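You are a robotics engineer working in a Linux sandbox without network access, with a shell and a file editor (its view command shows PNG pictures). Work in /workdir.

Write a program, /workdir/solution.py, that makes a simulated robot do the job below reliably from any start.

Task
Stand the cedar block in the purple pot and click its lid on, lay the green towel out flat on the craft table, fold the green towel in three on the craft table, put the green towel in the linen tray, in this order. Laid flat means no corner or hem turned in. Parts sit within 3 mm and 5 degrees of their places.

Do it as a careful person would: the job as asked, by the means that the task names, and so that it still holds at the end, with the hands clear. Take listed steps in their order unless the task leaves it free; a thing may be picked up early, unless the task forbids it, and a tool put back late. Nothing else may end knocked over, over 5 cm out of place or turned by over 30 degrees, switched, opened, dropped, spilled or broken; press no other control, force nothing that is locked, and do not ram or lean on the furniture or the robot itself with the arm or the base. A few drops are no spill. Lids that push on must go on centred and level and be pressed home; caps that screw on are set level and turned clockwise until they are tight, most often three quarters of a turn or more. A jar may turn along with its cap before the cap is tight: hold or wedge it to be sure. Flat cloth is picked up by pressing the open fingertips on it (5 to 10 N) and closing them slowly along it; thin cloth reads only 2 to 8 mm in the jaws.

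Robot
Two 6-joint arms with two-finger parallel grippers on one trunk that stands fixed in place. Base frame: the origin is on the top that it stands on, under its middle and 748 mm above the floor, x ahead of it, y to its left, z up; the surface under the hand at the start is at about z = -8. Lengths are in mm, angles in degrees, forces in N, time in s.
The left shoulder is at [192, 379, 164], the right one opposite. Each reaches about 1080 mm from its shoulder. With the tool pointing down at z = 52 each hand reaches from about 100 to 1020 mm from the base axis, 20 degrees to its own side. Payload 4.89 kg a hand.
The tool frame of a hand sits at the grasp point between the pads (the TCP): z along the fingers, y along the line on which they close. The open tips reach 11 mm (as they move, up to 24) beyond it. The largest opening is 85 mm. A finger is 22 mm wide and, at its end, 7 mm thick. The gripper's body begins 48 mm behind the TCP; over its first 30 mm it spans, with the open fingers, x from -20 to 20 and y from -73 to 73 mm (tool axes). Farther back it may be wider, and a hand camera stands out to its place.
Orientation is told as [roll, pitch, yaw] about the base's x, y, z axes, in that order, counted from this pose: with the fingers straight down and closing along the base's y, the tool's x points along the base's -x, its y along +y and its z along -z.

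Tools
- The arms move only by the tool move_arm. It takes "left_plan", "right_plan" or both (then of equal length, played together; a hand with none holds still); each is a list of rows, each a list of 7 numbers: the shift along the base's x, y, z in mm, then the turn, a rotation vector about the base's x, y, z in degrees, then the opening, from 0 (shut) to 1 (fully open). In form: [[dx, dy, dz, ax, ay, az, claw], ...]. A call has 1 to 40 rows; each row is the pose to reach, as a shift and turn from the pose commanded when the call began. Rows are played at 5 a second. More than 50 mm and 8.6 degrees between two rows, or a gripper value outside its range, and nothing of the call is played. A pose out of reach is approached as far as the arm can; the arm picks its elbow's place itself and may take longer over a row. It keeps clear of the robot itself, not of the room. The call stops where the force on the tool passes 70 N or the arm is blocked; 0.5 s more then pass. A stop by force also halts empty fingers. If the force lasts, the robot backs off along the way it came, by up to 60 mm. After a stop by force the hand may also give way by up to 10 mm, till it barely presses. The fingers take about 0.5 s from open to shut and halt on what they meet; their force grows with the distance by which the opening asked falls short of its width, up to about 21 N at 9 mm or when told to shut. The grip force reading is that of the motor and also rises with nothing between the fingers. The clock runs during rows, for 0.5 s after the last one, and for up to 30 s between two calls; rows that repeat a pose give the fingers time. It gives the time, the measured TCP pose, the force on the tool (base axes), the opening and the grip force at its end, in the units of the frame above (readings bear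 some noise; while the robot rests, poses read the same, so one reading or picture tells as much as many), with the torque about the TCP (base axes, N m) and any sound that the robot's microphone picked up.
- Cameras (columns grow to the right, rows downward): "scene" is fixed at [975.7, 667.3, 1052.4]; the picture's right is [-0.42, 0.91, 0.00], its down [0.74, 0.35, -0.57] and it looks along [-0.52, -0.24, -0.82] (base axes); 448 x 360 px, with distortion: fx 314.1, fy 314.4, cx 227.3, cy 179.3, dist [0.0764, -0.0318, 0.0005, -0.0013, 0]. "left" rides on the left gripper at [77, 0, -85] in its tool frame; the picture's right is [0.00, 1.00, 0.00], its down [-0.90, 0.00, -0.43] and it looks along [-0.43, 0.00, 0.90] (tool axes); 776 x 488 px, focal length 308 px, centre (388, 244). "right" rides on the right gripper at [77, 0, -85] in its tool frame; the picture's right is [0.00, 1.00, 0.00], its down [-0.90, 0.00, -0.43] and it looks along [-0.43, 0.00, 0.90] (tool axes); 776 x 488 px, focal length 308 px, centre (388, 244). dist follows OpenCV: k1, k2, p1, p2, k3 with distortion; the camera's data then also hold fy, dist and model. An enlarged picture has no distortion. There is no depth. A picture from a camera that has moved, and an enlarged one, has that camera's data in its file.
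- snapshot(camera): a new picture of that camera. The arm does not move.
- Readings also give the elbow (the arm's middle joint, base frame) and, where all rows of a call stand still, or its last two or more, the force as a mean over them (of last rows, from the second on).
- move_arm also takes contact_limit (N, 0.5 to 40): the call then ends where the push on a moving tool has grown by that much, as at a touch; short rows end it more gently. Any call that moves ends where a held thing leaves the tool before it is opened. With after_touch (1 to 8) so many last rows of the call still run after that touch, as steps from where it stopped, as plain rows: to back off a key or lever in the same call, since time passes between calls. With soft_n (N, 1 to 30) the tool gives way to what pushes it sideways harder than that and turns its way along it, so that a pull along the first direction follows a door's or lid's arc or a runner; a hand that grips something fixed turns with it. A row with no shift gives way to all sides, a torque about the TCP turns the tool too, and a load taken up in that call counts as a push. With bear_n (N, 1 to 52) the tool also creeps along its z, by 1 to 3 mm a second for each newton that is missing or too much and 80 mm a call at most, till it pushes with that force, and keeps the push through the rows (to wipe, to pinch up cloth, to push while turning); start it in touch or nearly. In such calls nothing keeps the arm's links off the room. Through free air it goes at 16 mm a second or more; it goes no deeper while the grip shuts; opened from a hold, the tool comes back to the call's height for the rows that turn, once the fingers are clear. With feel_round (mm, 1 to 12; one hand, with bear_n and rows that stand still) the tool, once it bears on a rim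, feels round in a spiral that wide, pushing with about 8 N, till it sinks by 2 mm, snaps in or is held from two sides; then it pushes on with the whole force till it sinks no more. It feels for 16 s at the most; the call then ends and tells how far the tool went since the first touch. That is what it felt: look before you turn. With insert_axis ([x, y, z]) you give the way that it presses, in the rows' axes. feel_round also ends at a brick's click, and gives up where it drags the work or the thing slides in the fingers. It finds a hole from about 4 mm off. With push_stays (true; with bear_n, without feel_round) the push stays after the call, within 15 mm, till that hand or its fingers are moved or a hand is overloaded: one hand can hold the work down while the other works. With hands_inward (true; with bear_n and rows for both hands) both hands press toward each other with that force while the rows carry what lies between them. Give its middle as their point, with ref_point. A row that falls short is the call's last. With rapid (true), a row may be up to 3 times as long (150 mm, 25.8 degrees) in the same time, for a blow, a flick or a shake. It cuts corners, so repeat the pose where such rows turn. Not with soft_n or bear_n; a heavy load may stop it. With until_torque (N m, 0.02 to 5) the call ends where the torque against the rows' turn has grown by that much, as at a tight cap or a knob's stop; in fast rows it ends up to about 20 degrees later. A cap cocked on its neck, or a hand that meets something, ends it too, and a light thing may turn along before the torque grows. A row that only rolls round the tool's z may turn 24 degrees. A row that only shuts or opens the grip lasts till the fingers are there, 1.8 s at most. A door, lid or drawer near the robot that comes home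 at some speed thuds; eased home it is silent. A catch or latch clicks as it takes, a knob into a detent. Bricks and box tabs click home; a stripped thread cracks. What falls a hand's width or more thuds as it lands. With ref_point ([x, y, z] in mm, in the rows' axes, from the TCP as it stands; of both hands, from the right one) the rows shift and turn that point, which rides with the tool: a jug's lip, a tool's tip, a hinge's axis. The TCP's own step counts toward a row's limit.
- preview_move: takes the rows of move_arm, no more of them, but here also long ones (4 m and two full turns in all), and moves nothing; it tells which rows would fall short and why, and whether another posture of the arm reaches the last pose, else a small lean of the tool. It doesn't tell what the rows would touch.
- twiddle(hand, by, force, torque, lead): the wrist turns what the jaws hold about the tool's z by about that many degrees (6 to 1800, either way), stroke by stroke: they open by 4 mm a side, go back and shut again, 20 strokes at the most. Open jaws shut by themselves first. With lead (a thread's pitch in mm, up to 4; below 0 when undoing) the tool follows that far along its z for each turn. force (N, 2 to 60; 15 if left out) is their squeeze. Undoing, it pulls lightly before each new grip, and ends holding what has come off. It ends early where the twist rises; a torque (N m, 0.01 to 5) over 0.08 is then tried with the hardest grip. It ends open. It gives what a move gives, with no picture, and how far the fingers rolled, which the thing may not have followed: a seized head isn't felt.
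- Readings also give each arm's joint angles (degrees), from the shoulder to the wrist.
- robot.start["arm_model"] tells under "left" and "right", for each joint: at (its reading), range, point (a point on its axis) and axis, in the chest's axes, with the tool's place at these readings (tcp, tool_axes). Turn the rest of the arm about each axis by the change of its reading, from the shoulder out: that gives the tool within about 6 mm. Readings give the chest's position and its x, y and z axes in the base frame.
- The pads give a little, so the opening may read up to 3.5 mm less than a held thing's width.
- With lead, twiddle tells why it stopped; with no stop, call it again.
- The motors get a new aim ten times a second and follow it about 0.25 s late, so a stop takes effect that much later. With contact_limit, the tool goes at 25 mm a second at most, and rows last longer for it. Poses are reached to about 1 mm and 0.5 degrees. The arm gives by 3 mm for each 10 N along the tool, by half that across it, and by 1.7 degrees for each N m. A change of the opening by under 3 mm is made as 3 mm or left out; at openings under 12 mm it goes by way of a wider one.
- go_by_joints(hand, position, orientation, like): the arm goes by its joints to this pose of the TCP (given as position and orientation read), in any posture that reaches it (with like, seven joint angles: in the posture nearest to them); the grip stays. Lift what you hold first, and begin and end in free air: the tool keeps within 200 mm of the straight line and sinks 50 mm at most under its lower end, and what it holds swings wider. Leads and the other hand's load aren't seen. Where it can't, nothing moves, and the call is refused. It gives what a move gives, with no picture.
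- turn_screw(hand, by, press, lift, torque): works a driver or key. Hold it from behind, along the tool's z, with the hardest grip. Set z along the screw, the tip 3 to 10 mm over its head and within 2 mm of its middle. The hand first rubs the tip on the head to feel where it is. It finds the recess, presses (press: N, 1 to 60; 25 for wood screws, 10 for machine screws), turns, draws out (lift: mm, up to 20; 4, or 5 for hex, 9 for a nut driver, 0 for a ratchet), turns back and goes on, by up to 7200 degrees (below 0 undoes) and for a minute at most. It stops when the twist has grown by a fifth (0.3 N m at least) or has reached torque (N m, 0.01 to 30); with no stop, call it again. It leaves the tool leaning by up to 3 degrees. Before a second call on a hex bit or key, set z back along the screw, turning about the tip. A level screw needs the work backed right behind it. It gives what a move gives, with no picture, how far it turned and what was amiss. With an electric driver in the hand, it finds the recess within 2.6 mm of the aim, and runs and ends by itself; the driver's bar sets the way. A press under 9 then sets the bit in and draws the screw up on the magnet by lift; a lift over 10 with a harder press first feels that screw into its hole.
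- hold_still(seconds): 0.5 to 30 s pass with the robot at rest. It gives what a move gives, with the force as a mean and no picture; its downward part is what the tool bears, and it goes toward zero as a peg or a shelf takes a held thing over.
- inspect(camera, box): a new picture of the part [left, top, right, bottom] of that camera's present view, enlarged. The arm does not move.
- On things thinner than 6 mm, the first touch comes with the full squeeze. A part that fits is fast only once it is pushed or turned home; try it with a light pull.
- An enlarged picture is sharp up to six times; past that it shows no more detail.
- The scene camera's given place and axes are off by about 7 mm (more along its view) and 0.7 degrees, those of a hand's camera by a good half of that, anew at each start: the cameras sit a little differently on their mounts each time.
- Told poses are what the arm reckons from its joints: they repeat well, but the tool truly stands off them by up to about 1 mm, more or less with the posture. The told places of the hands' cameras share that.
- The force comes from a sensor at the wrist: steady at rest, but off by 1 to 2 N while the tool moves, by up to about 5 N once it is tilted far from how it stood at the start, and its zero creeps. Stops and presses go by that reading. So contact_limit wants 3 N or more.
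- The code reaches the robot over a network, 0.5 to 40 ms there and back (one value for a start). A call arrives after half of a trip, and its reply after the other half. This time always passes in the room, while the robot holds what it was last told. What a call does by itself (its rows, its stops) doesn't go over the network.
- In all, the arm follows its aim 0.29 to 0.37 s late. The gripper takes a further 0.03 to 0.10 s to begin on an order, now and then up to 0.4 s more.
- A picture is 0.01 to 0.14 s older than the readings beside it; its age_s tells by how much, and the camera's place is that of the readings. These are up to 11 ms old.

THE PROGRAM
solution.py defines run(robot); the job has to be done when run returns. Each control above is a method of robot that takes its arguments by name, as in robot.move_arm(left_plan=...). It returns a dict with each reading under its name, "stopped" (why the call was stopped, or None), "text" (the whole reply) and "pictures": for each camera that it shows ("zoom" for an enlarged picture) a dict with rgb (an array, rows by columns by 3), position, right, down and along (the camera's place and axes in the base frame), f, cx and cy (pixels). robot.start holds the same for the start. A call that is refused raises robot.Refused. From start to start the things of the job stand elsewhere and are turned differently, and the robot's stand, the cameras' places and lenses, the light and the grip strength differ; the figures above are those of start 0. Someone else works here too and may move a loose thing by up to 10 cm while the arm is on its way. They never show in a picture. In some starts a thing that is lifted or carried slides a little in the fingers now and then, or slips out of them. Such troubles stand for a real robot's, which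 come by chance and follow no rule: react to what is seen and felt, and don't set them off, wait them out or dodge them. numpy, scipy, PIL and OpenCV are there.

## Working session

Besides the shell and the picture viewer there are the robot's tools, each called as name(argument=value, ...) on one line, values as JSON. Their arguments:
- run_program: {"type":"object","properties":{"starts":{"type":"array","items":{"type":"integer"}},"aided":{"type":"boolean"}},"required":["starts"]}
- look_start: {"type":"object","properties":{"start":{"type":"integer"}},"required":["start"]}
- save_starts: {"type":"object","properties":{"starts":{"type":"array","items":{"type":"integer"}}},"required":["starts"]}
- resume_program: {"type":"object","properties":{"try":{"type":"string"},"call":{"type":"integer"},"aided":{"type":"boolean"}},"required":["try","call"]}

Start 0 reads:
t: 0.0
left_position: [338.3, 865.1, 294.2]
left_orientation: [0.0, 0.0, 0.0]
left_contact_force: [0.0, 0.2, -0.2]
left_wrist_torque: [-0.02, -0.01, -0.01]
left_opening: 85.2
left_grip_force: 0.0
left_joint angles: [-72.8, 2.6, 0.0, 95.1, 97.6, 90.0, -72.8]
left_elbow: [72.0, 436.0, 589.0]
right_position: [545.4, -131.7, 247.0]
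right_orientation: [0.0, 0.0, 0.0]
right_contact_force: [0.0, 0.1, 0.0]
right_wrist_torque: [-0.02, 0.0, 0.0]
right_opening: 85.2
right_grip_force: 0.0
right_joint angles: [17.0, 9.2, 0.0, 94.7, 103.9, 90.0, 17.0]
right_elbow: [123.0, -392.9, 583.9]
chest position: [-0.2, -0.1, 164.2]
chest axes: [[1.0, -0.0001, 0.0], [0.0001, 1.0, 0.0], [0.0, 0.0, 1.0]]
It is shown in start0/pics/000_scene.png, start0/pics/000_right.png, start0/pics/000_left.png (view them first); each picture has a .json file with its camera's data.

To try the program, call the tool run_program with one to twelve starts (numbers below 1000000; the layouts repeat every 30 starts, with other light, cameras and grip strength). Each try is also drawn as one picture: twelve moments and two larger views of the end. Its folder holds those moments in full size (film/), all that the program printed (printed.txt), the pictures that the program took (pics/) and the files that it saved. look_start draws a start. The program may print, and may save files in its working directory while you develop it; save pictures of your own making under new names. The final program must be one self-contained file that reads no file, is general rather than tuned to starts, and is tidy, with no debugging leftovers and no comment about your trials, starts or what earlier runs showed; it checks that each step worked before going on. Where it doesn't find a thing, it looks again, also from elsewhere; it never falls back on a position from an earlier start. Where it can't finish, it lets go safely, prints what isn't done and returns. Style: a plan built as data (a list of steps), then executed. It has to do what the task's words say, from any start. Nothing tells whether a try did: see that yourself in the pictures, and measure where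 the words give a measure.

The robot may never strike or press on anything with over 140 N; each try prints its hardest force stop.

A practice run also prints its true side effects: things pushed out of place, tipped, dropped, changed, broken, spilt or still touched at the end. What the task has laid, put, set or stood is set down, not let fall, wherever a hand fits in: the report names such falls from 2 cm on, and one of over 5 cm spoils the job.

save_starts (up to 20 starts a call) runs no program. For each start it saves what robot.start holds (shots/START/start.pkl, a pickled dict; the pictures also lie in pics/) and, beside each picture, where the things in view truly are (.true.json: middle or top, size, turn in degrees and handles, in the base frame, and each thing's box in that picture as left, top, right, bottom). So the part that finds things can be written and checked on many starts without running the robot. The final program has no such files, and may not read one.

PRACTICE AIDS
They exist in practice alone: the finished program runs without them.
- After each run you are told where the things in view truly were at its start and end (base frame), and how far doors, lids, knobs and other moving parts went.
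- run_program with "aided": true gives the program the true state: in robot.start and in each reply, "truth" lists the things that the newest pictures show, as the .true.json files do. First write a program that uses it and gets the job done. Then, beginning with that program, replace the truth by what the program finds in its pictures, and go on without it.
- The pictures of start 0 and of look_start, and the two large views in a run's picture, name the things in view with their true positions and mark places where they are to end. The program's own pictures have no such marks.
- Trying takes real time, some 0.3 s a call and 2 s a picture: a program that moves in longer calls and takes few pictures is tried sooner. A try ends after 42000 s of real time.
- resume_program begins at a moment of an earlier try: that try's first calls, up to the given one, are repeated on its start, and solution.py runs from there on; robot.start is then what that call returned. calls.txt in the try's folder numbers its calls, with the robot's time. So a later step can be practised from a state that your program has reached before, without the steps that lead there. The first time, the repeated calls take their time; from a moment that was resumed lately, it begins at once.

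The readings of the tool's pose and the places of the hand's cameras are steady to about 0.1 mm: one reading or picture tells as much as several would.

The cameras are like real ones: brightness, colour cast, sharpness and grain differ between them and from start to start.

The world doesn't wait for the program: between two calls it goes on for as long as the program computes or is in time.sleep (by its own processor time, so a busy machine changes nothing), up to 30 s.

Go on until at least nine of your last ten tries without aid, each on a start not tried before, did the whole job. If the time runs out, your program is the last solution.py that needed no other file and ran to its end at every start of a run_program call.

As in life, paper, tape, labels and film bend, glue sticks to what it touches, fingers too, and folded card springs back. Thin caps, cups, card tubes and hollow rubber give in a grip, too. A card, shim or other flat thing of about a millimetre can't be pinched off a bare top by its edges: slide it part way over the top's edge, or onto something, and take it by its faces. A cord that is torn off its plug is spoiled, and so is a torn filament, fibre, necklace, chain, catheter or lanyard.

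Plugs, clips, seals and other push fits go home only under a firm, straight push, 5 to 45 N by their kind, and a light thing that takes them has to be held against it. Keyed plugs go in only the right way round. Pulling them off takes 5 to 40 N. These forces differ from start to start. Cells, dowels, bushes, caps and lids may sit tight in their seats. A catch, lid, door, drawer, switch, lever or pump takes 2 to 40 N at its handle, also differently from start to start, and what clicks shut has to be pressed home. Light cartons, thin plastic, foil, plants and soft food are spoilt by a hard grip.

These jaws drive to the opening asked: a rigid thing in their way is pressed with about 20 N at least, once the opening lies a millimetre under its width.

```bash
cd /workdir; ls -laR . | head -50; cat start0/pics/*.json; nproc; free -g; python3 -c "import cv2, scipy, numpy; print(cv2.__version__, scipy.__version__, numpy.__version__)"
```

```text
.:
total 16
drwxr-xr-x  4 agent agent 4096 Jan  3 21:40 .
drwxr-xr-x 22 root  root  4096 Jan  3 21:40 ..
drwxr-xr-x  2 agent agent 4096 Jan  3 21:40 pics
drwxr-xr-x  3 agent agent 4096 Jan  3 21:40 start0

./pics:
total 8
drwxr-xr-x 2 agent agent 4096 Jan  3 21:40 .
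drwxr-xr-x 4 agent agent 4096 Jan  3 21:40 ..

./start0:
total 12
drwxr-xr-x 3 agent agent 4096 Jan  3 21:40 .
drwxr-xr-x 4 agent agent 4096 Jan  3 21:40 ..
drwxr-xr-x 2 agent agent 4096 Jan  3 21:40 pics

./start0/pics:
total 1304
drwxr-xr-x 2 agent agent   4096 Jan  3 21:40 .
drwxr-xr-x 3 agent agent   4096 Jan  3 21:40 ..
-rw-r--r-- 1 agent agent    189 Jan  1  1970 000_left.json
-rw-r--r-- 1 agent agent 551234 Jan  1  1970 000_left.png
-rw-r--r-- 1 agent agent    192 Jan  1  1970 000_right.json
-rw-r--r-- 1 agent agent 511403 Jan  1  1970 000_right.png
-rw-r--r-- 1 agent agent    275 Jan  1  1970 000_scene.json
-rw-r--r-- 1 agent agent 248108 Jan  1  1970 000_scene.png
{"position": [262.0, 865.6, 378.1], "right": [0.0011, 1.0, -0.0001], "down": [0.9029, -0.0009, 0.43], "along": [0.43, -0.0006, -0.9029], "f": 307.5, "cx": 388.0, "cy": 244.0, "age_s": 0.03}{"position": [468.6, -132.6, 332.6], "right": [0.0017, 1.0, 0.0012], "down": [0.9029, -0.002, 0.4297], "along": [0.4297, 0.0003, -0.9029], "f": 307.5, "cx": 388.0, "cy": 244.0, "age_s": 0.024}{"position": [975.7, 667.3, 1052.4], "right": [-0.4223, 0.9064, 0.0], "down": [0.7418, 0.3456, -0.5746], "along": [-0.5209, -0.2427, -0.8184], "f": 314.1, "cx": 227.3, "cy": 179.3, "fy": 314.4, "dist": [0.0764, -0.0318, 0.0005, -0.0013, 0], "model": "radial", "age_s": 0.035}2
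               total        used        free      shared  buff/cache   available
Mem:               3           0           3           0           0           3
Swap:              0           0           0
4.12.0 1.16.1 2.3.5
```

View /workdir/start0/pics/000_scene.png

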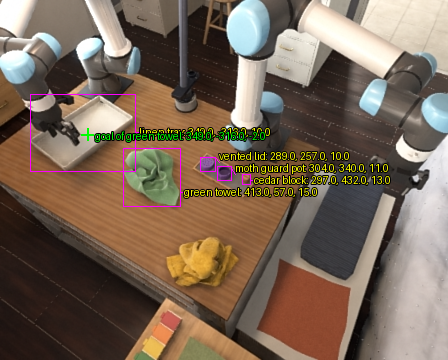

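View /workdir/start0/pics/000_right.png

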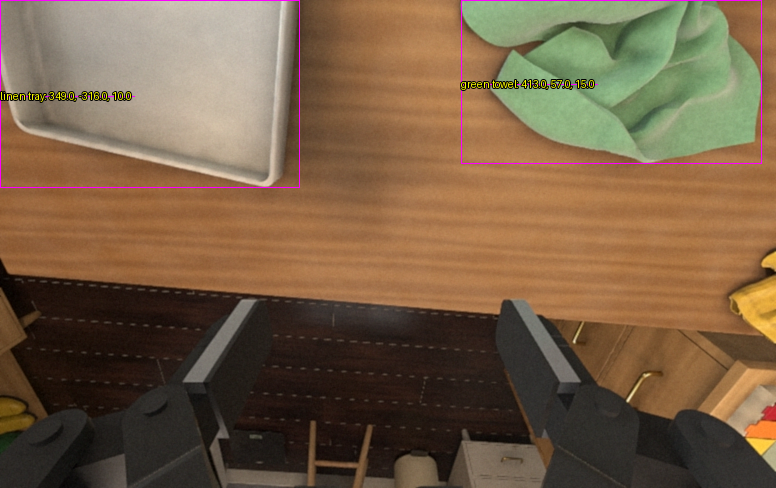

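View /workdir/start0/pics/000_left.png

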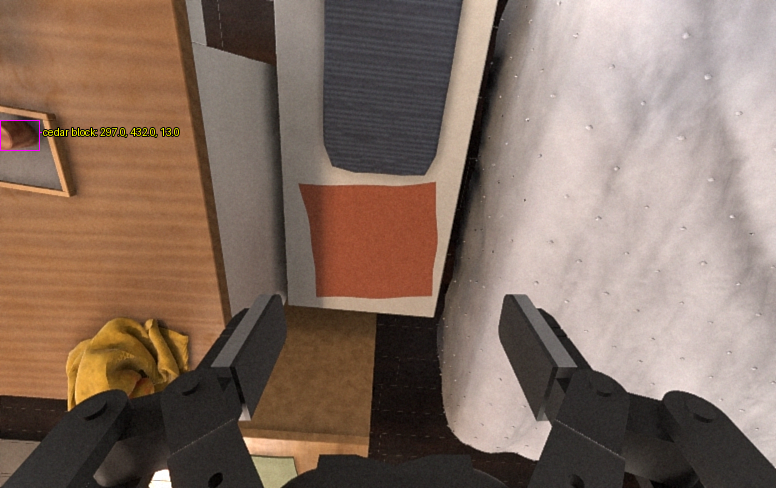

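save_starts(starts=[0,1,2,3,4,5,6,7,8,9,10,11,12,13,14,15,16,17,18,19])

```text
shots/0: start.pkl, pics/000_scene.true.json, pics/000_right.true.json, pics/000_left.true.json
shots/1: start.pkl, pics/000_scene.true.json, pics/000_right.true.json, pics/000_left.true.json
shots/2: start.pkl, pics/000_scene.true.json, pics/000_right.true.json, pics/000_left.true.json
shots/3: start.pkl, pics/000_scene.true.json, pics/000_right.true.json, pics/000_left.true.json
shots/4: start.pkl, pics/000_scene.true.json, pics/000_right.true.json, pics/000_left.true.json
shots/5: start.pkl, pics/000_scene.true.json, pics/000_right.true.json, pics/000_left.true.json
shots/6: start.pkl, pics/000_scene.true.json, pics/000_right.true.json, pics/000_left.true.json
shots/7: start.pkl, pics/000_scene.true.json, pics/000_right.true.json, pics/000_left.true.json
shots/8: start.pkl, pics/000_scene.true.json, pics/000_right.true.json, pics/000_left.true.json
shots/9: start.pkl, pics/000_scene.true.json, pics/000_right.true.json, pics/000_left.true.json
shots/10: start.pkl, pics/000_scene.true.json, pics/000_right.true.json, pics/000_left.true.json
shots/11: start.pkl, pics/000_scene.true.json, pics/000_right.true.json, pics/000_left.true.json
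shots/12: start.pkl, pics/000_scene.true.json, pics/000_right.true.json, pics/000_left.true.json
shots/13: start.pkl, pics/000_scene.true.json, pics/000_right.true.json, pics/000_left.true.json
shots/14: start.pkl, pics/000_scene.true.json, pics/000_right.true.json, pics/000_left.true.json
shots/15: start.pkl, pics/000_scene.true.json, pics/000_right.true.json, pics/000_left.true.json
shots/16: start.pkl, pics/000_scene.true.json, pics/000_right.true.json, pics/000_left.true.json
shots/17: start.pkl, pics/000_scene.true.json, pics/000_right.true.json, pics/000_left.true.json
shots/18: start.pkl, pics/000_scene.true.json, pics/000_right.true.json, pics/000_left.true.json
shots/19: start.pkl, pics/000_scene.true.json, pics/000_right.true.json, pics/000_left.true.json
```

save_starts(starts=[20,21,22,23,24,25,26,27,28,29])

```text
shots/20: start.pkl, pics/000_scene.true.json, pics/000_right.true.json, pics/000_left.true.json
shots/21: start.pkl, pics/000_scene.true.json, pics/000_right.true.json, pics/000_left.true.json
shots/22: start.pkl, pics/000_scene.true.json, pics/000_right.true.json, pics/000_left.true.json
shots/23: start.pkl, pics/000_scene.true.json, pics/000_right.true.json, pics/000_left.true.json
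shots/24: start.pkl, pics/000_scene.true.json, pics/000_right.true.json, pics/000_left.true.json
shots/25: start.pkl, pics/000_scene.true.json, pics/000_right.true.json, pics/000_left.true.json
shots/26: start.pkl, pics/000_scene.true.json, pics/000_right.true.json, pics/000_left.true.json
shots/27: start.pkl, pics/000_scene.true.json, pics/000_right.true.json, pics/000_left.true.json
shots/28: start.pkl, pics/000_scene.true.json, pics/000_right.true.json, pics/000_left.true.json
shots/29: start.pkl, pics/000_scene.true.json, pics/000_right.true.json, pics/000_left.true.json
```

```bash
cd /workdir; ls -la shots/0 shots/0/pics; cat shots/0/pics/000_scene.true.json; echo; cat shots/1/pics/000_scene.true.json; python3 -c "
import pickle
d=pickle.load(open('shots/0/start.pkl','rb'))
for k,v in d.items():
    if k=='pictures':
        for c,p in v.items():
            print(c,{a:(b if a!='rgb' else b.shape) for a,b in p.items()})
    else: print(k,':',v)
"
```

```text
shots/0:
total 2712
drwxr-xr-x  3 agent agent    4096 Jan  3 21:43 .
drwxr-xr-x 32 agent agent    4096 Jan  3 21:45 ..
drwxr-xr-x  2 agent agent    4096 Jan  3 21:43 pics
-rw-r--r--  1 agent agent 2760720 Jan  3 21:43 start.pkl

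shots/0/pics:
total 1400
drwxr-xr-x 2 agent agent   4096 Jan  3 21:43 .
drwxr-xr-x 3 agent agent   4096 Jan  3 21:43 ..
-rw-r--r-- 1 agent agent    189 Jan  1  1970 000_left.json
-rw-r--r-- 1 agent agent 595308 Jan  1  1970 000_left.png
-rw-r--r-- 1 agent agent    989 Jan  1  1970 000_left.true.json
-rw-r--r-- 1 agent agent    192 Jan  1  1970 000_right.json
-rw-r--r-- 1 agent agent 549331 Jan  1  1970 000_right.png
-rw-r--r-- 1 agent agent   1015 Jan  1  1970 000_right.true.json
-rw-r--r-- 1 agent agent    275 Jan  1  1970 000_scene.json
-rw-r--r-- 1 agent agent 247643 Jan  1  1970 000_scene.png
-rw-r--r-- 1 agent agent   1106 Jan  1  1970 000_scene.true.json
{"time_s": 0.0, "things": [{"name": "moth guard pot", "centre": [304.0, 340.0, 11.0], "size": [58.0, 58.0, 26.0], "yaw": -100.0, "tilt": 0, "foot_top_z": [-2.0, 24.0], "box": [217, 166, 231, 180]}, {"name": "cedar block", "centre": [297.0, 432.0, 13.0], "size": [30.0, 30.0, 30.0], "yaw": 81.0, "tilt": 0, "foot_top_z": [-2.0, 28.0], "box": [242, 174, 250, 184]}, {"name": "vented lid", "centre": [289.0, 257.0, 10.0], "size": [58.0, 58.0, 23.0], "yaw": -100.0, "tilt": 0, "foot_top_z": [-2.0, 21.0], "box": [200, 157, 215, 171]}, {"name": "green towel", "centre": [413.0, 57.0, 15.0], "corners": [[513.0, 234.0, 5.0], [317.0, 98.0, 4.0], [408.0, -65.0, 3.0], [530.0, 129.0, 16.0]], "top_z": 65.0, "own_corners": [[349.0, 11.0, -5.0], [403.0, -55.0, -5.0], [434.0, -18.0, -1.0], [513.0, 234.0, 5.0]], "lies_open": 0.28, "box": [123, 148, 180, 206]}, {"name": "linen", "top": [349.0, -316.0, -2.0], "size": [224.0, 354.0], "yaw": -104.0}, {"name": "linen tray", "centre": [349.0, -316.0, 10.0], "size": [236.0, 366.0, 35.0], "yaw": -104.0, "tilt": 0, "foot_top_z": [-8.0, 27.0], "box": [30, 94, 135, 171]}]}
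{"time_s": 0.0, "things": [{"name": "moth guard pot", "centre": [267.0, 193.0, 17.0], "size": [58.0, 58.0, 26.0], "yaw": -84.0, "tilt": 0, "foot_top_z": [4.0, 30.0], "box": [268, 154, 281, 165]}, {"name": "cedar block", "centre": [280.0, 297.0, 19.0], "size": [30.0, 30.0, 30.0], "yaw": 67.0, "tilt": 0, "foot_top_z": [4.0, 34.0], "box": [288, 147, 295, 155]}, {"name": "vented lid", "centre": [275.0, 108.0, 16.0], "size": [58.0, 58.0, 23.0], "yaw": -84.0, "tilt": 0, "foot_top_z": [4.0, 27.0], "box": [257, 163, 270, 175]}, {"name": "green towel", "centre": [366.0, -86.0, 24.0], "corners": [[440.0, 54.0, 4.0], [301.0, -182.0, 9.0], [344.0, -203.0, 1.0], [502.0, 46.0, 28.0]], "top_z": 81.0, "own_corners": [[299.0, -121.0, 1.0], [334.0, -194.0, 1.0], [333.0, -149.0, 72.0], [502.0, 46.0, 28.0]], "lies_open": 0.22, "box": [218, 182, 293, 214]}, {"name": "craft table", "top": [328.0, -139.0, -2.0], "size": [1180.0, 780.0], "yaw": -92.0}, {"name": "linen", "top": [356.0, -490.0, 4.0], "size": [224.0, 354.0], "yaw": -102.0}, {"name": "small yellow t-shirt", "centre": [630.0, 291.0, 30.0], "corners": [[563.0, 393.0, 1.0], [531.0, 345.0, 2.0], [674.0, 172.0, 6.0], [728.0, 243.0, 0.0]], "top_z": 109.0, "own_corners": [[551.0, 289.0, -1.0], [623.0, 295.0, -1.0], [676.0, 191.0, -1.0], [578.0, 370.0, -1.0]], "lies_open": 0.21, "neck": [713.0, 266.0, 3.0], "box": [334, 171, 378, 216]}, {"name": "linen tray", "centre": [356.0, -490.0, 16.0], "size": [236.0, 366.0, 35.0], "yaw": -102.0, "tilt": 0, "foot_top_z": [-2.0, 33.0], "box": [110, 205, 212, 317]}]}stopped : None
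text : t: 0.0
left_position: [338.3, 865.1, 294.2]
left_orientation: [0.0, 0.0, 0.0]
left_contact_force: [0.0, 0.2, -0.2]
left_wrist_torque: [-0.02, -0.01, -0.01]
left_opening: 85.2
left_grip_force: 0.0
left_joint angles: [-72.8, 2.6, 0.0, 95.1, 97.6, 90.0, -72.8]
left_elbow: [72.0, 436.0, 589.0]
right_position: [545.4, -131.7, 247.0]
right_orientation: [0.0, 0.0, 0.0]
right_contact_force: [0.0, 0.1, 0.0]
right_wrist_torque: [-0.02, 0.0, 0.0]
right_opening: 85.2
right_grip_force: 0.0
right_joint angles: [17.0, 9.2, 0.0, 94.7, 103.9, 90.0, 17.0]
right_elbow: [123.0, -392.9, 583.9]
chest position: [-0.2, -0.1, 164.2]
chest axes: [[1.0, -0.0001, 0.0], [0.0001, 1.0, 0.0], [0.0, 0.0, 1.0]]
t : 0.0
left_position : [338.3, 865.1, 294.2]
left_orientation : [0.0, 0.0, 0.0]
left_contact_force : [0.0, 0.2, -0.2]
left_wrist_torque : [-0.02, -0.01, -0.01]
left_opening : 85.2
left_grip_force : 0.0
left_joint angles : [-72.8, 2.6, 0.0, 95.1, 97.6, 90.0, -72.8]
left_elbow : [72.0, 436.0, 589.0]
right_position : [545.4, -131.7, 247.0]
right_orientation : [0.0, 0.0, 0.0]
right_contact_force : [0.0, 0.1, 0.0]
right_wrist_torque : [-0.02, 0.0, 0.0]
right_opening : 85.2
right_grip_force : 0.0
right_joint angles : [17.0, 9.2, 0.0, 94.7, 103.9, 90.0, 17.0]
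right_elbow : [123.0, -392.9, 583.9]
chest position : [-0.2, -0.1, 164.2]
chest axes : [[1.0, -0.0001, 0.0], [0.0001, 1.0, 0.0], [0.0, 0.0, 1.0]]
scene {'position': array([ 975.7,  667.3, 1052.4]), 'right': array([-0.4223,  0.9064,  0.    ]), 'down': array([ 0.7418,  0.3456, -0.5746]), 'along': array([-0.5209, -0.2427, -0.8184]), 'f': 314.1, 'cx': 227.3, 'cy': 179.3, 'fy': 314.4, 'dist': array([ 0.0764, -0.0318,  0.0005, -0.0013,  0.    ]), 'model': 'radial', 'age_s': 0.035, 'rgb': (360, 448, 3)}
right {'position': array([ 468.6, -132.6,  332.6]), 'right': array([0.0017, 1.    , 0.0012]), 'down': array([ 0.9029, -0.002 ,  0.4297]), 'along': array([ 4.297e-01,  3.000e-04, -9.029e-01]), 'f': 307.5, 'cx': 388.0, 'cy': 244.0, 'age_s': 0.024, 'rgb': (488, 776, 3)}
left {'position': array([262. , 865.6, 378.1]), 'right': array([ 1.1e-03,  1.0e+00, -1.0e-04]), 'down': array([ 9.029e-01, -9.000e-04,  4.300e-01]), 'along': array([ 4.300e-01, -6.000e-04, -9.029e-01]), 'f': 307.5, 'cx': 388.0, 'cy': 244.0, 'age_s': 0.03, 'rgb': (488, 776, 3)}
arm_model : {'left': {'at': [-72.78, 2.57, 0.01, 95.1, 97.63, 89.99, -72.75], 'range': [[-170.0, 170.0], [-95.0, 112.0], [0.0, 0.0], [2.0, 164.0], [-66.0, 273.0], [-170.0, 170.0], [-175.0, 175.0]], 'point': [[60.0, 420.0, 0.0], [191.8, 379.2, 0.0], [191.8, 379.2, 0.0], [72.3, 436.1, 424.6], [187.3, 807.2, 372.3], [308.6, 769.6, 372.3], [338.2, 865.1, 272.3]], 'axis': [[0.0, 0.0, -1.0], [-0.9552, 0.296, 0.0], [0.0, 0.0, 0.0], [-0.9552, 0.296, 0.0], [0.9552, -0.296, 0.0], [0.296, 0.9552, -0.0005], [0.0, 0.0005, 1.0]], 'slides': [False, False, False, False, False, False, False], 'tcp': [338.2, 865.0, 130.2], 'tool_axes': [[-1.0, -0.0005, 0.0], [-0.0005, 1.0, -0.0005], [0.0, -0.0005, -1.0]]}, 'right': {'at': [16.96, 9.2, 0.0, 94.73, 103.94, 89.96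, 16.96], 'range': [[-170.0, 170.0], [-95.0, 112.0], [0.0, 0.0], [2.0, 164.0], [-66.0, 273.0], [-170.0, 170.0], [-175.0, 175.0]], 'point': [[60.0, -420.0, 0.0], [19.7, -288.0, 0.0], [19.7, -288.0, 0.0], [123.0, -393.5, 419.6], [486.9, -282.5, 325.2], [449.8, -161.0, 325.2], [545.5, -131.8, 225.2]], 'axis': [[0.0, 0.0, 1.0], [-0.2917, 0.9565, 0.0], [0.0, 0.0, 0.0], [-0.2917, 0.9565, 0.0], [0.2917, -0.9565, 0.0], [-0.9565, -0.2917, -0.0001], [-0.0001, 0.0006, -1.0]], 'slides': [False, False, False, False, False, False, False], 'tcp': [545.4, -131.7, 83.1], 'tool_axes': [[-1.0, 0.0, 0.0001], [0.0, 1.0, 0.0006], [-0.0001, 0.0006, -1.0]]}}
```

```bash
cd /workdir; mkdir -p dev view; cat > dev/mont.py <<'EOF'
import cv2, numpy as np, sys
def montage(ims, cols, labels=None, size=None):
    if size: ims=[cv2.resize(i,size,interpolation=cv2.INTER_AREA if i.shape[1]>size[0] else cv2.INTER_CUBIC) for i in ims]
    h=max(i.shape[0] for i in ims); w=max(i.shape[1] for i in ims)
    rows=(len(ims)+cols-1)//cols
    out=np.zeros((rows*h,cols*w,3),np.uint8)
    for k,i in enumerate(ims):
        if i.ndim==2: i=cv2.cvtColor(i,cv2.COLOR_GRAY2BGR)
        y,x=(k//cols)*h,(k%cols)*w
        out[y:y+i.shape[0],x:x+i.shape[1]]=i
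        if labels:
            cv2.putText(out,str(labels[k]),(x+4,y+18),0,0.55,(0,0,0),3); cv2.putText(out,str(labels[k]),(x+4,y+18),0,0.55,(0,255,255),1)
    return out
if __name__=='__main__':
    out=sys.argv[1]; cols=int(sys.argv[2]); w=int(sys.argv[3]); fs=sys.argv[4:]
    ims=[cv2.imread(f) for f in fs]
    ims=[cv2.resize(i,(w,int(i.shape[0]*w/i.shape[1])),interpolation=cv2.INTER_AREA if i.shape[1]>w else cv2.INTER_CUBIC) for i in ims]
    cv2.imwrite(out,montage(ims,cols,['/'.join(f.split('/')[-3:]).replace('/pics','').replace('.png','') for f in fs]))
EOF
python3 dev/mont.py view/a.png 4 448 $(for i in $(seq 0 11); do echo shots/$i/pics/000_scene.png; done)
python3 dev/mont.py view/b.png 4 448 $(for i in $(seq 12 23); do echo shots/$i/pics/000_scene.png; done)
python3 dev/mont.py view/c.png 3 448 $(for i in $(seq 24 29); do echo shots/$i/pics/000_scene.png; done)
python3 - <<'EOF'
import json,pickle
for s in range(30):
    d=pickle.load(open(f'shots/{s}/start.pkl','rb'))
    T={}
    for c in ('scene','left','right'):
        for t in json.load(open(f'shots/{s}/pics/000_{c}.true.json'))['things']: T[t['name']]=t
    print(s,'L',d['left_position'],d['left_orientation'],'R',d['right_position'],d['right_orientation'],'cam',d['pictures']['scene']['position'],d['pictures']['scene']['f'])
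    print('   ',' | '.join(f"{n}:{[int(v) for v in t.get('centre',t.get('top'))]} {[int(v) for v in t.get('size',[])] if n in('craft table','linen tray','moth guard pot','cedar block') else ''} {t.get('yaw',t.get('lies_open'))}" for n,t in T.items() if n!='linen'))
EOF
```

```text
0 L [338.3, 865.1, 294.2] [0.0, 0.0, 0.0] R [545.4, -131.7, 247.0] [0.0, 0.0, 0.0] cam [ 975.7  667.3 1052.4] 314.1
    moth guard pot:[304, 340, 11] [58, 58, 26] -100.0 | cedar block:[297, 432, 13] [30, 30, 30] 81.0 | vented lid:[289, 257, 10]  -100.0 | green towel:[413, 57, 15]  0.28 | linen tray:[349, -316, 10] [236, 366, 35] -104.0
1 L [557.1, 64.0, 326.2] [0.0, 0.1, 0.0] R [475.8, -297.5, 314.2] [0.1, 0.0, 0.0] cam [ 974.1 -728.6  948.8] 314.6
    moth guard pot:[267, 193, 17] [58, 58, 26] -84.0 | cedar block:[280, 297, 19] [30, 30, 30] 67.0 | vented lid:[275, 108, 16]  -84.0 | green towel:[366, -86, 24]  0.22 | craft table:[328, -139, -2] [1180, 780] -92.0 | small yellow t-shirt:[630, 291, 30]  0.21 | linen tray:[356, -490, 16] [236, 366, 35] -102.0
2 L [352.1, 854.3, 303.6] [-0.1, -0.1, 0.0] R [545.2, -133.9, 345.0] [0.0, 0.0, 0.1] cam [ 329.5 -966.   767.6] 397.2
    moth guard pot:[220, 321, 11] [58, 58, 26] 80.0 | cedar block:[222, 390, 13] [30, 30, 30] -99.0 | vented lid:[196, 228, 9]  -99.0 | green towel:[225, 34, 15]  0.26 | craft table:[255, -8, -8] [1180, 780] -91.0 | linen tray:[397, -344, 9] [236, 366, 35] -95.0
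3 L [361.3, 848.8, 327.9] [0.0, 0.0, -0.1] R [544.5, -135.2, 256.7] [0.0, 0.0, 0.0] cam [1010.4  956.5 1320.5] 433.5
    moth guard pot:[267, 307, 9] [58, 58, 26] -88.0 | cedar block:[237, 392, 11] [30, 30, 30] -21.0 | vented lid:[270, 222, 8]  -88.0 | green towel:[369, 46, 12]  0.3 | linen tray:[469, -348, 8] [236, 366, 35] -86.0 | beige project tray:[530, 7, -137]  -87.0
4 L [496.1, 260.7, 268.8] [0.0, 0.0, -0.1] R [550.0, -111.7, 307.8] [0.1, 0.0, 0.0] cam [ 945.3  711.3 1371.3] 369.0
    moth guard pot:[292, 305, 13] [58, 58, 26] -88.0 | cedar block:[278, 396, 15] [30, 30, 30] 145.0 | vented lid:[295, 220, 12]  -88.0 | green towel:[324, 55, 18]  0.3 | craft table:[337, -12, -6] [1180, 780] -91.0 | small yellow t-shirt:[631, 423, 26]  0.21 | little grey board:[292, 305, 0]  -88.0 | linen tray:[364, -371, 12] [236, 366, 35] -73.0 | bead organiser red lid:[835, 439, 40]  None
5 L [377.6, 840.6, 260.8] [0.0, 0.0, 0.0] R [566.5, -202.4, 348.3] [0.0, 0.1, -0.1] cam [1037.   790.8 1407.3] 415.0
    moth guard pot:[239, 306, 19] [58, 58, 26] -67.0 | cedar block:[208, 380, 21] [30, 30, 30] -67.0 | vented lid:[259, 230, 17]  29.0 | green towel:[269, 13, 22]  0.33 | linen tray:[352, -367, 17] [236, 366, 35] -91.0
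6 L [338.6, 872.3, 305.6] [-0.2, -0.1, -0.1] R [543.6, -137.4, 250.8] [0.2, -0.1, 0.0] cam [ 872.6  793.2 1049.8] 327.6
    moth guard pot:[238, 321, 12] [58, 58, 26] -79.0 | cedar block:[194, 405, 14] [30, 30, 30] 12.0 | vented lid:[254, 238, 10]  -79.0 | green towel:[351, 89, 15]  0.34 | linen tray:[422, -323, 10] [236, 366, 35] -80.0 | beige project tray:[535, 29, -134]  -86.0
7 L [603.0, 366.8, 265.6] [0.0, -0.1, 0.1] R [654.0, -281.3, 265.3] [0.2, -0.1, 0.0] cam [1118.7  146.1  998.3] 340.4
    moth guard pot:[284, 289, 12] [58, 58, 26] -96.0 | cedar block:[293, 368, 14] [30, 30, 30] -96.0 | vented lid:[275, 204, 11]  -96.0 | green towel:[401, 43, 18]  0.24 | craft table:[323, -33, -7] [1180, 780] -97.0 | small yellow t-shirt:[662, 368, 25]  0.21 | bead organiser red lid:[866, 362, 39]  None | bead organiser orange lid:[906, 358, 39]  None | bead organiser yellow lid:[945, 353, 39]  None | little grey board:[284, 289, -1]  -96.0 | bead organiser:[965, 352, 25]  -7.0 | linen tray:[322, -397, 11] [236, 366, 35] -95.0 | bead organiser green lid:[984, 348, 39]  None
8 L [327.9, 285.7, 169.1] [0.0, -0.1, -0.1] R [327.3, -286.0, 168.2] [0.0, 0.0, 0.0] cam [1191.   -32.7  948.4] 360.5
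    moth guard pot:[301, 300, 18] [58, 58, 26] 160.0 | cedar block:[331, 378, 20] [30, 30, 30] -101.0 | vented lid:[300, 216, 16]  -101.0 | green towel:[379, 53, 21]  0.34 | craft table:[330, -20, -1] [1180, 780] -96.0 | little grey board:[316, 300, 4]  -101.0 | linen tray:[335, -395, 16] [236, 366, 35] -86.0 | small yellow t-shirt:[664, 385, 30]  0.21 | sock organiser:[543, -44, -112]  -96.0 | beige project tray:[543, -44, -128]  -96.0
9 L [676.3, 281.6, 264.1] [0.0, 0.0, 0.0] R [584.3, -280.5, 292.6] [0.1, 0.0, 0.0] cam [  350.7 -1050.4   832.8] 419.0
    moth guard pot:[277, 270, 14] [58, 58, 26] -89.0 | cedar block:[276, 350, 16] [30, 30, 30] -89.0 | vented lid:[279, 185, 13]  -89.0 | green towel:[308, 27, 18]  0.26 | craft table:[311, -65, -5] [1180, 780] -95.0 | small yellow t-shirt:[633, 350, 27]  0.21 | bead organiser red lid:[837, 353, 41]  None | bead organiser orange lid:[876, 350, 41]  None | bead organiser yellow lid:[916, 347, 41]  None | bead organiser:[936, 347, 27]  -5.0 | bead organiser green lid:[956, 343, 41]  None | linen tray:[362, -417, 13] [236, 366, 35] -105.0 | bead organiser blue lid:[995, 340, 41]  None | bead organiser purple lid:[1035, 337, 41]  None | knitted square:[941, 510, 18]  1.0
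10 L [258.4, 901.3, 327.1] [0.0, 0.0, 0.0] R [474.7, 3.3, 289.6] [0.0, 0.0, 0.0] cam [1108.6  208.8 1069.4] 319.0
    moth guard pot:[288, 413, 16] [58, 58, 26] -108.0 | cedar block:[290, 510, 18] [30, 30, 30] -132.0 | vented lid:[261, 332, 15]  -108.0 | green towel:[356, 133, 20]  0.34 | craft table:[351, 90, -3] [1180, 780] -91.0 | linen tray:[339, -274, 15] [236, 366, 35] -95.0 | beige project tray:[566, 86, -130]  -91.0
11 L [662.0, 274.3, 269.0] [0.0, -0.1, -0.1] R [527.7, -190.0, 263.2] [0.0, 0.0, 0.0] cam [ 268.1  260.8 1316. ] 403.9
    moth guard pot:[294, 259, 11] [58, 58, 26] -87.0 | cedar block:[310, 351, 13] [30, 30, 30] -97.0 | vented lid:[298, 175, 9]  -87.0 | green towel:[388, -15, 14]  0.26 | small yellow t-shirt:[655, 361, 23]  0.21 | bead organiser red lid:[859, 364, 37]  None | bead organiser orange lid:[898, 361, 37]  None | bead organiser yellow lid:[938, 358, 37]  None | linen tray:[376, -410, 9] [236, 366, 35] -98.0 | bead organiser:[957, 358, 24]  -4.0 | bead organiser green lid:[977, 355, 37]  None | bead organiser blue lid:[1017, 352, 37]  None
12 L [288.4, 893.6, 342.3] [0.0, 0.0, 0.0] R [557.6, -59.1, 311.3] [0.0, 0.0, 0.0] cam [1625.8  547.7  920.8] 412.2
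    moth guard pot:[307, 386, 18] [58, 58, 26] -93.0 | cedar block:[296, 493, 20] [30, 30, 30] -146.0 | vented lid:[307, 309, 17]  -89.0 | green towel:[394, 147, 22]  0.33 | linen tray:[387, -296, 17] [236, 366, 35] -106.0 | sock organiser:[569, 54, -112]  -95.0
13 L [537.5, 161.4, 256.4] [-0.2, 0.2, -0.1] R [478.2, -293.4, 353.9] [0.0, 0.0, 0.0] cam [1154.5 -232.   981.4] 325.4
    moth guard pot:[233, 211, 15] [58, 58, 26] -88.0 | cedar block:[211, 302, 17] [30, 30, 30] 40.0 | vented lid:[236, 126, 13]  -88.0 | green towel:[406, -61, 18]  0.33 | craft table:[324, -99, -4] [1180, 780] -86.0 | small yellow t-shirt:[576, 361, 28]  0.21 | linen tray:[509, -430, 13] [236, 366, 35] -93.0 | bead organiser red lid:[777, 396, 42]  None | little grey board:[233, 211, 1]  -88.0 | bead organiser orange lid:[817, 399, 42]  None
14 L [541.7, 274.5, 264.1] [0.0, 0.0, 0.0] R [531.8, -176.6, 323.1] [0.0, 0.0, 0.1] cam [1442.4  553.2 1010.7] 447.0
    moth guard pot:[291, 324, 16] [58, 58, 26] -94.0 | cedar block:[312, 386, 18] [30, 30, 30] 178.0 | vented lid:[285, 240, 15]  -94.0 | green towel:[360, 59, 19]  0.28 | small yellow t-shirt:[635, 412, 29]  0.21 | little grey board:[291, 324, 3]  -94.0 | linen tray:[395, -367, 15] [236, 366, 35] -107.0 | bead organiser red lid:[839, 417, 43]  None | pink sock roll:[673, 229, -109]  106.0 | white sock roll:[679, 314, -109]  153.0 | blue sock roll:[668, 145, -109]  59.0 | bead organiser orange lid:[879, 415, 43]  None
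15 L [563.8, 260.7, 343.3] [0.0, 0.0, 0.0] R [549.7, -112.4, 295.7] [0.0, 0.0, 0.0] cam [1220.6  213.   905. ] 367.8
    moth guard pot:[277, 295, 12] [58, 58, 26] -174.0 | cedar block:[282, 363, 14] [30, 30, 30] -90.0 | vented lid:[281, 198, 11]  -90.0 | green towel:[406, 35, 14]  0.31 | small yellow t-shirt:[602, 432, 25]  0.21 | linen tray:[535, -358, 11] [236, 366, 35] -84.0 | sock organiser:[564, -11, -118]  -85.0 | bead organiser red lid:[803, 467, 39]  None | little grey board:[281, 283, -1]  -90.0
16 L [516.5, 217.8, 276.0] [0.0, -0.1, 0.0] R [660.8, -402.7, 315.6] [0.0, 0.0, 0.0] cam [1087.2 -348.6 1043.7] 367.7
    moth guard pot:[273, 233, 17] [58, 58, 26] -99.0 | cedar block:[286, 311, 19] [30, 30, 30] -99.0 | vented lid:[259, 149, 16]  -99.0 | green towel:[415, -55, 21]  0.32 | small yellow t-shirt:[640, 343, 30]  0.21 | little grey board:[273, 233, 4]  -99.0 | linen tray:[382, -419, 16] [236, 366, 35] -96.0 | bead organiser red lid:[843, 360, 44]  None
17 L [246.0, 902.9, 313.7] [0.0, -0.1, 0.1] R [559.4, -40.1, 261.4] [0.0, 0.0, 0.0] cam [ 812.1  646.2 1162.6] 303.8
    moth guard pot:[277, 421, 9] [58, 58, 26] -100.0 | cedar block:[291, 500, 11] [30, 30, 30] -100.0 | vented lid:[249, 338, 8]  37.0 | green towel:[353, 148, 14]  0.28 | craft table:[337, 100, -10] [1180, 780] -93.0 | linen tray:[346, -267, 8] [236, 366, 35] -85.0
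18 L [646.4, 420.1, 264.0] [0.0, 0.0, -0.1] R [611.8, -250.1, 291.0] [0.0, 0.0, 0.0] cam [1187.7  212.7  891.1] 385.4
    moth guard pot:[259, 295, 13] [58, 58, 26] -90.0 | cedar block:[282, 358, 15] [30, 30, 30] 20.0 | vented lid:[259, 210, 11]  -90.0 | green towel:[277, -1, 15]  0.34 | craft table:[311, -35, -6] [1180, 780] -90.0 | small yellow t-shirt:[596, 407, 25]  0.21 | bead organiser red lid:[799, 427, 39]  None | bead organiser orange lid:[839, 427, 39]  None | bead organiser yellow lid:[878, 427, 39]  None | bead organiser:[898, 429, 26]  0.0 | bead organiser green lid:[918, 427, 39]  None | bead organiser blue lid:[958, 428, 39]  None | knitted square:[889, 592, 17]  1.0 | white sock roll:[647, 312, -112]  157.0 | linen tray:[379, -396, 11] [236, 366, 35] -81.0
19 L [652.8, 175.4, 248.4] [0.0, -0.1, -0.1] R [491.6, -269.5, 348.2] [0.0, 0.0, 0.0] cam [ 254.6   23.6 1350.6] 421.6
    moth guard pot:[308, 258, 10] [58, 58, 26] 174.0 | cedar block:[325, 321, 12] [30, 30, 30] -106.0 | vented lid:[279, 163, 8]  -106.0 | green towel:[388, -51, 13]  0.34 | craft table:[331, -94, -9] [1180, 780] -97.0 | small yellow t-shirt:[671, 307, 22]  0.21 | bead organiser red lid:[874, 301, 36]  None | bead organiser orange lid:[914, 296, 36]  None | bead organiser yellow lid:[953, 292, 36]  None | bead organiser:[973, 291, 23]  -7.0 | bead organiser green lid:[992, 287, 36]  None | linen tray:[354, -458, 8] [236, 366, 35] -86.0 | little grey board:[302, 244, -4]  -106.0 | bead organiser blue lid:[1032, 282, 36]  None
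20 L [467.0, 82.9, 341.3] [0.0, 0.0, 0.0] R [642.6, -374.2, 284.5] [0.0, 0.0, 0.0] cam [1045.7  966.5  947.2] 437.6
    moth guard pot:[254, 195, 11] [58, 58, 26] -90.0 | cedar block:[269, 290, 13] [30, 30, 30] 146.0 | vented lid:[254, 110, 9]  -90.0 | green towel:[375, -107, 14]  0.33 | linen tray:[385, -463, 9] [236, 366, 35] -99.0 | small yellow t-shirt:[633, 301, 23]  0.21 | little grey board:[254, 195, -3]  -90.0
21 L [608.3, 305.7, 286.8] [0.0, 0.0, -0.1] R [535.5, -166.6, 336.6] [0.0, 0.0, 0.0] cam [1307.  -170.4 1309.8] 444.3
    moth guard pot:[281, 264, 19] [58, 58, 26] -86.0 | cedar block:[251, 346, 21] [30, 30, 30] 117.0 | vented lid:[287, 179, 17]  -86.0 | green towel:[331, -10, 24]  0.25 | small yellow t-shirt:[610, 371, 31]  0.21 | bead organiser red lid:[814, 383, 45]  None | bead organiser orange lid:[854, 382, 45]  None | bead organiser yellow lid:[893, 380, 45]  None | white sock roll:[657, 275, -106]  155.0 | bead organiser:[913, 381, 32]  -2.0 | bead organiser green lid:[933, 379, 45]  None | pink sock roll:[654, 190, -106]  108.0 | little grey board:[281, 264, 5]  -86.0 | bead organiser blue lid:[973, 377, 45]  None | blue sock roll:[651, 105, -106]  61.0
22 L [537.5, 345.6, 351.7] [0.0, 0.0, -0.1] R [547.7, -126.1, 250.0] [0.0, 0.0, -0.1] cam [ 206.  1004.   750.5] 371.8
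    moth guard pot:[222, 287, 17] [58, 58, 26] -95.0 | cedar block:[238, 355, 19] [30, 30, 30] -31.0 | vented lid:[214, 202, 15]  -95.0 | green towel:[294, -5, 23]  0.24 | small yellow t-shirt:[608, 391, 29]  0.21 | linen tray:[372, -393, 15] [236, 366, 35] -91.0 | bead organiser red lid:[812, 405, 43]  None | bead organiser orange lid:[851, 404, 43]  None
23 L [514.0, 223.8, 310.7] [0.0, 0.0, 0.0] R [537.2, -162.2, 287.4] [0.0, 0.0, 0.0] cam [  588.4 -1019.    761.6] 374.3
    moth guard pot:[204, 274, 19] [58, 58, 26] -102.0 | cedar block:[220, 352, 21] [30, 30, 30] -102.0 | vented lid:[187, 190, 17]  -102.0 | green towel:[287, 0, 22]  0.33 | craft table:[296, -38, 0] [1180, 780] -87.0 | small yellow t-shirt:[564, 414, 31]  0.21 | linen tray:[456, -351, 17] [236, 366, 35] -89.0 | bead organiser red lid:[766, 442, 45]  None | little grey board:[204, 274, 5]  -102.0
24 L [618.2, 373.5, 332.4] [0.0, 0.0, -0.1] R [529.1, -186.9, 353.0] [0.0, 0.0, 0.0] cam [  185.5 -1071.9   758.9] 380.4
    moth guard pot:[276, 284, 14] [58, 58, 26] -105.0 | cedar block:[284, 373, 16] [30, 30, 30] 148.0 | vented lid:[254, 201, 12]  -105.0 | green towel:[331, -3, 19]  0.23 | small yellow t-shirt:[659, 388, 26]  0.21 | bead organiser red lid:[863, 395, 40]  None | bead organiser orange lid:[902, 393, 40]  None | linen tray:[411, -378, 12] [236, 366, 35] -88.0 | bead organiser yellow lid:[942, 391, 40]  None
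25 L [547.3, 288.1, 300.0] [0.0, 0.0, 0.0] R [653.3, -281.8, 272.1] [0.0, 0.0, 0.0] cam [1394.   396.5 1164.3] 421.8
    moth guard pot:[284, 336, 11] [58, 58, 26] 169.0 | cedar block:[288, 397, 13] [30, 30, 30] -96.0 | vented lid:[272, 233, 10]  -96.0 | green towel:[412, 31, 15]  0.32 | small yellow t-shirt:[669, 385, 24]  0.21 | little grey board:[280, 318, -2]  -96.0 | bead organiser red lid:[873, 382, 38]  None | linen tray:[328, -359, 10] [236, 366, 35] -96.0 | white sock roll:[709, 286, -114]  151.0 | pink sock roll:[699, 202, -114]  104.0
26 L [526.1, 196.0, 323.0] [0.0, -0.1, -0.1] R [488.1, -276.6, 322.7] [0.0, 0.0, 0.0] cam [1173.3 -182.9 1399.3] 449.2
    moth guard pot:[250, 220, 14] [58, 58, 26] -81.0 | cedar block:[238, 299, 16] [30, 30, 30] -81.0 | vented lid:[262, 136, 12]  -81.0 | green towel:[284, -37, 16]  0.31 | craft table:[284, -96, -5] [1180, 780] -92.0 | small yellow t-shirt:[584, 336, 26]  0.21 | linen tray:[359, -449, 12] [236, 366, 35] -80.0 | bead organiser red lid:[788, 349, 40]  None | little grey board:[250, 220, 0]  -81.0 | bead organiser orange lid:[827, 348, 40]  None
27 L [526.0, 194.8, 346.9] [0.0, 0.0, 0.0] R [558.9, -250.7, 284.1] [0.0, 0.0, 0.0] cam [1187.5  -93.9  944. ] 349.1
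    moth guard pot:[221, 228, 14] [58, 58, 26] -89.0 | cedar block:[220, 308, 16] [30, 30, 30] -89.0 | vented lid:[222, 143, 12]  -89.0 | green towel:[372, -54, 17]  0.34 | small yellow t-shirt:[605, 336, 27]  0.21 | linen tray:[402, -451, 12] [236, 366, 35] -106.0 | sock organiser:[527, -103, -116]  -91.0 | bead organiser red lid:[808, 353, 41]  None
28 L [537.9, 159.6, 274.0] [0.0, 0.0, 0.0] R [613.1, -366.7, 306.2] [0.0, 0.0, -0.1] cam [1269.  -122.9  823.2] 367.8
    moth guard pot:[284, 209, 10] [58, 58, 26] 172.0 | cedar block:[292, 285, 12] [30, 30, 30] -107.0 | vented lid:[244, 127, 9]  -107.0 | green towel:[344, -53, 13]  0.3 | craft table:[304, -121, -9] [1180, 780] -96.0 | small yellow t-shirt:[639, 284, 23]  0.21 | little grey board:[269, 208, -3]  -107.0 | linen tray:[383, -474, 9] [236, 366, 35] -93.0 | bead organiser red lid:[843, 280, 37]  None | white sock roll:[678, 184, -115]  151.0 | pink sock roll:[668, 100, -115]  104.0 | blue sock roll:[659, 15, -115]  57.0 | bead organiser orange lid:[882, 275, 37]  None
29 L [541.0, 416.9, 297.1] [0.0, 0.0, 0.0] R [557.7, -57.1, 265.5] [0.0, 0.0, 0.0] cam [1851.8  -13.2 1324.4] 474.2
    moth guard pot:[298, 346, 11] [58, 58, 26] -95.0 | cedar block:[289, 409, 13] [30, 30, 30] 58.0 | vented lid:[290, 261, 9]  -95.0 | green towel:[412, 104, 14]  0.3 | small yellow t-shirt:[655, 429, 24]  0.21 | little grey board:[298, 346, -3]  -95.0 | sock organiser:[555, -5, -119]  -94.0 | linen tray:[412, -317, 9] [236, 366, 35] -92.0 | bead organiser red lid:[859, 435, 38]  None | beige project tray:[555, -5, -135]  -94.0 | bead organiser orange lid:[898, 433, 38]  None | white sock roll:[699, 332, -114]  153.0
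```

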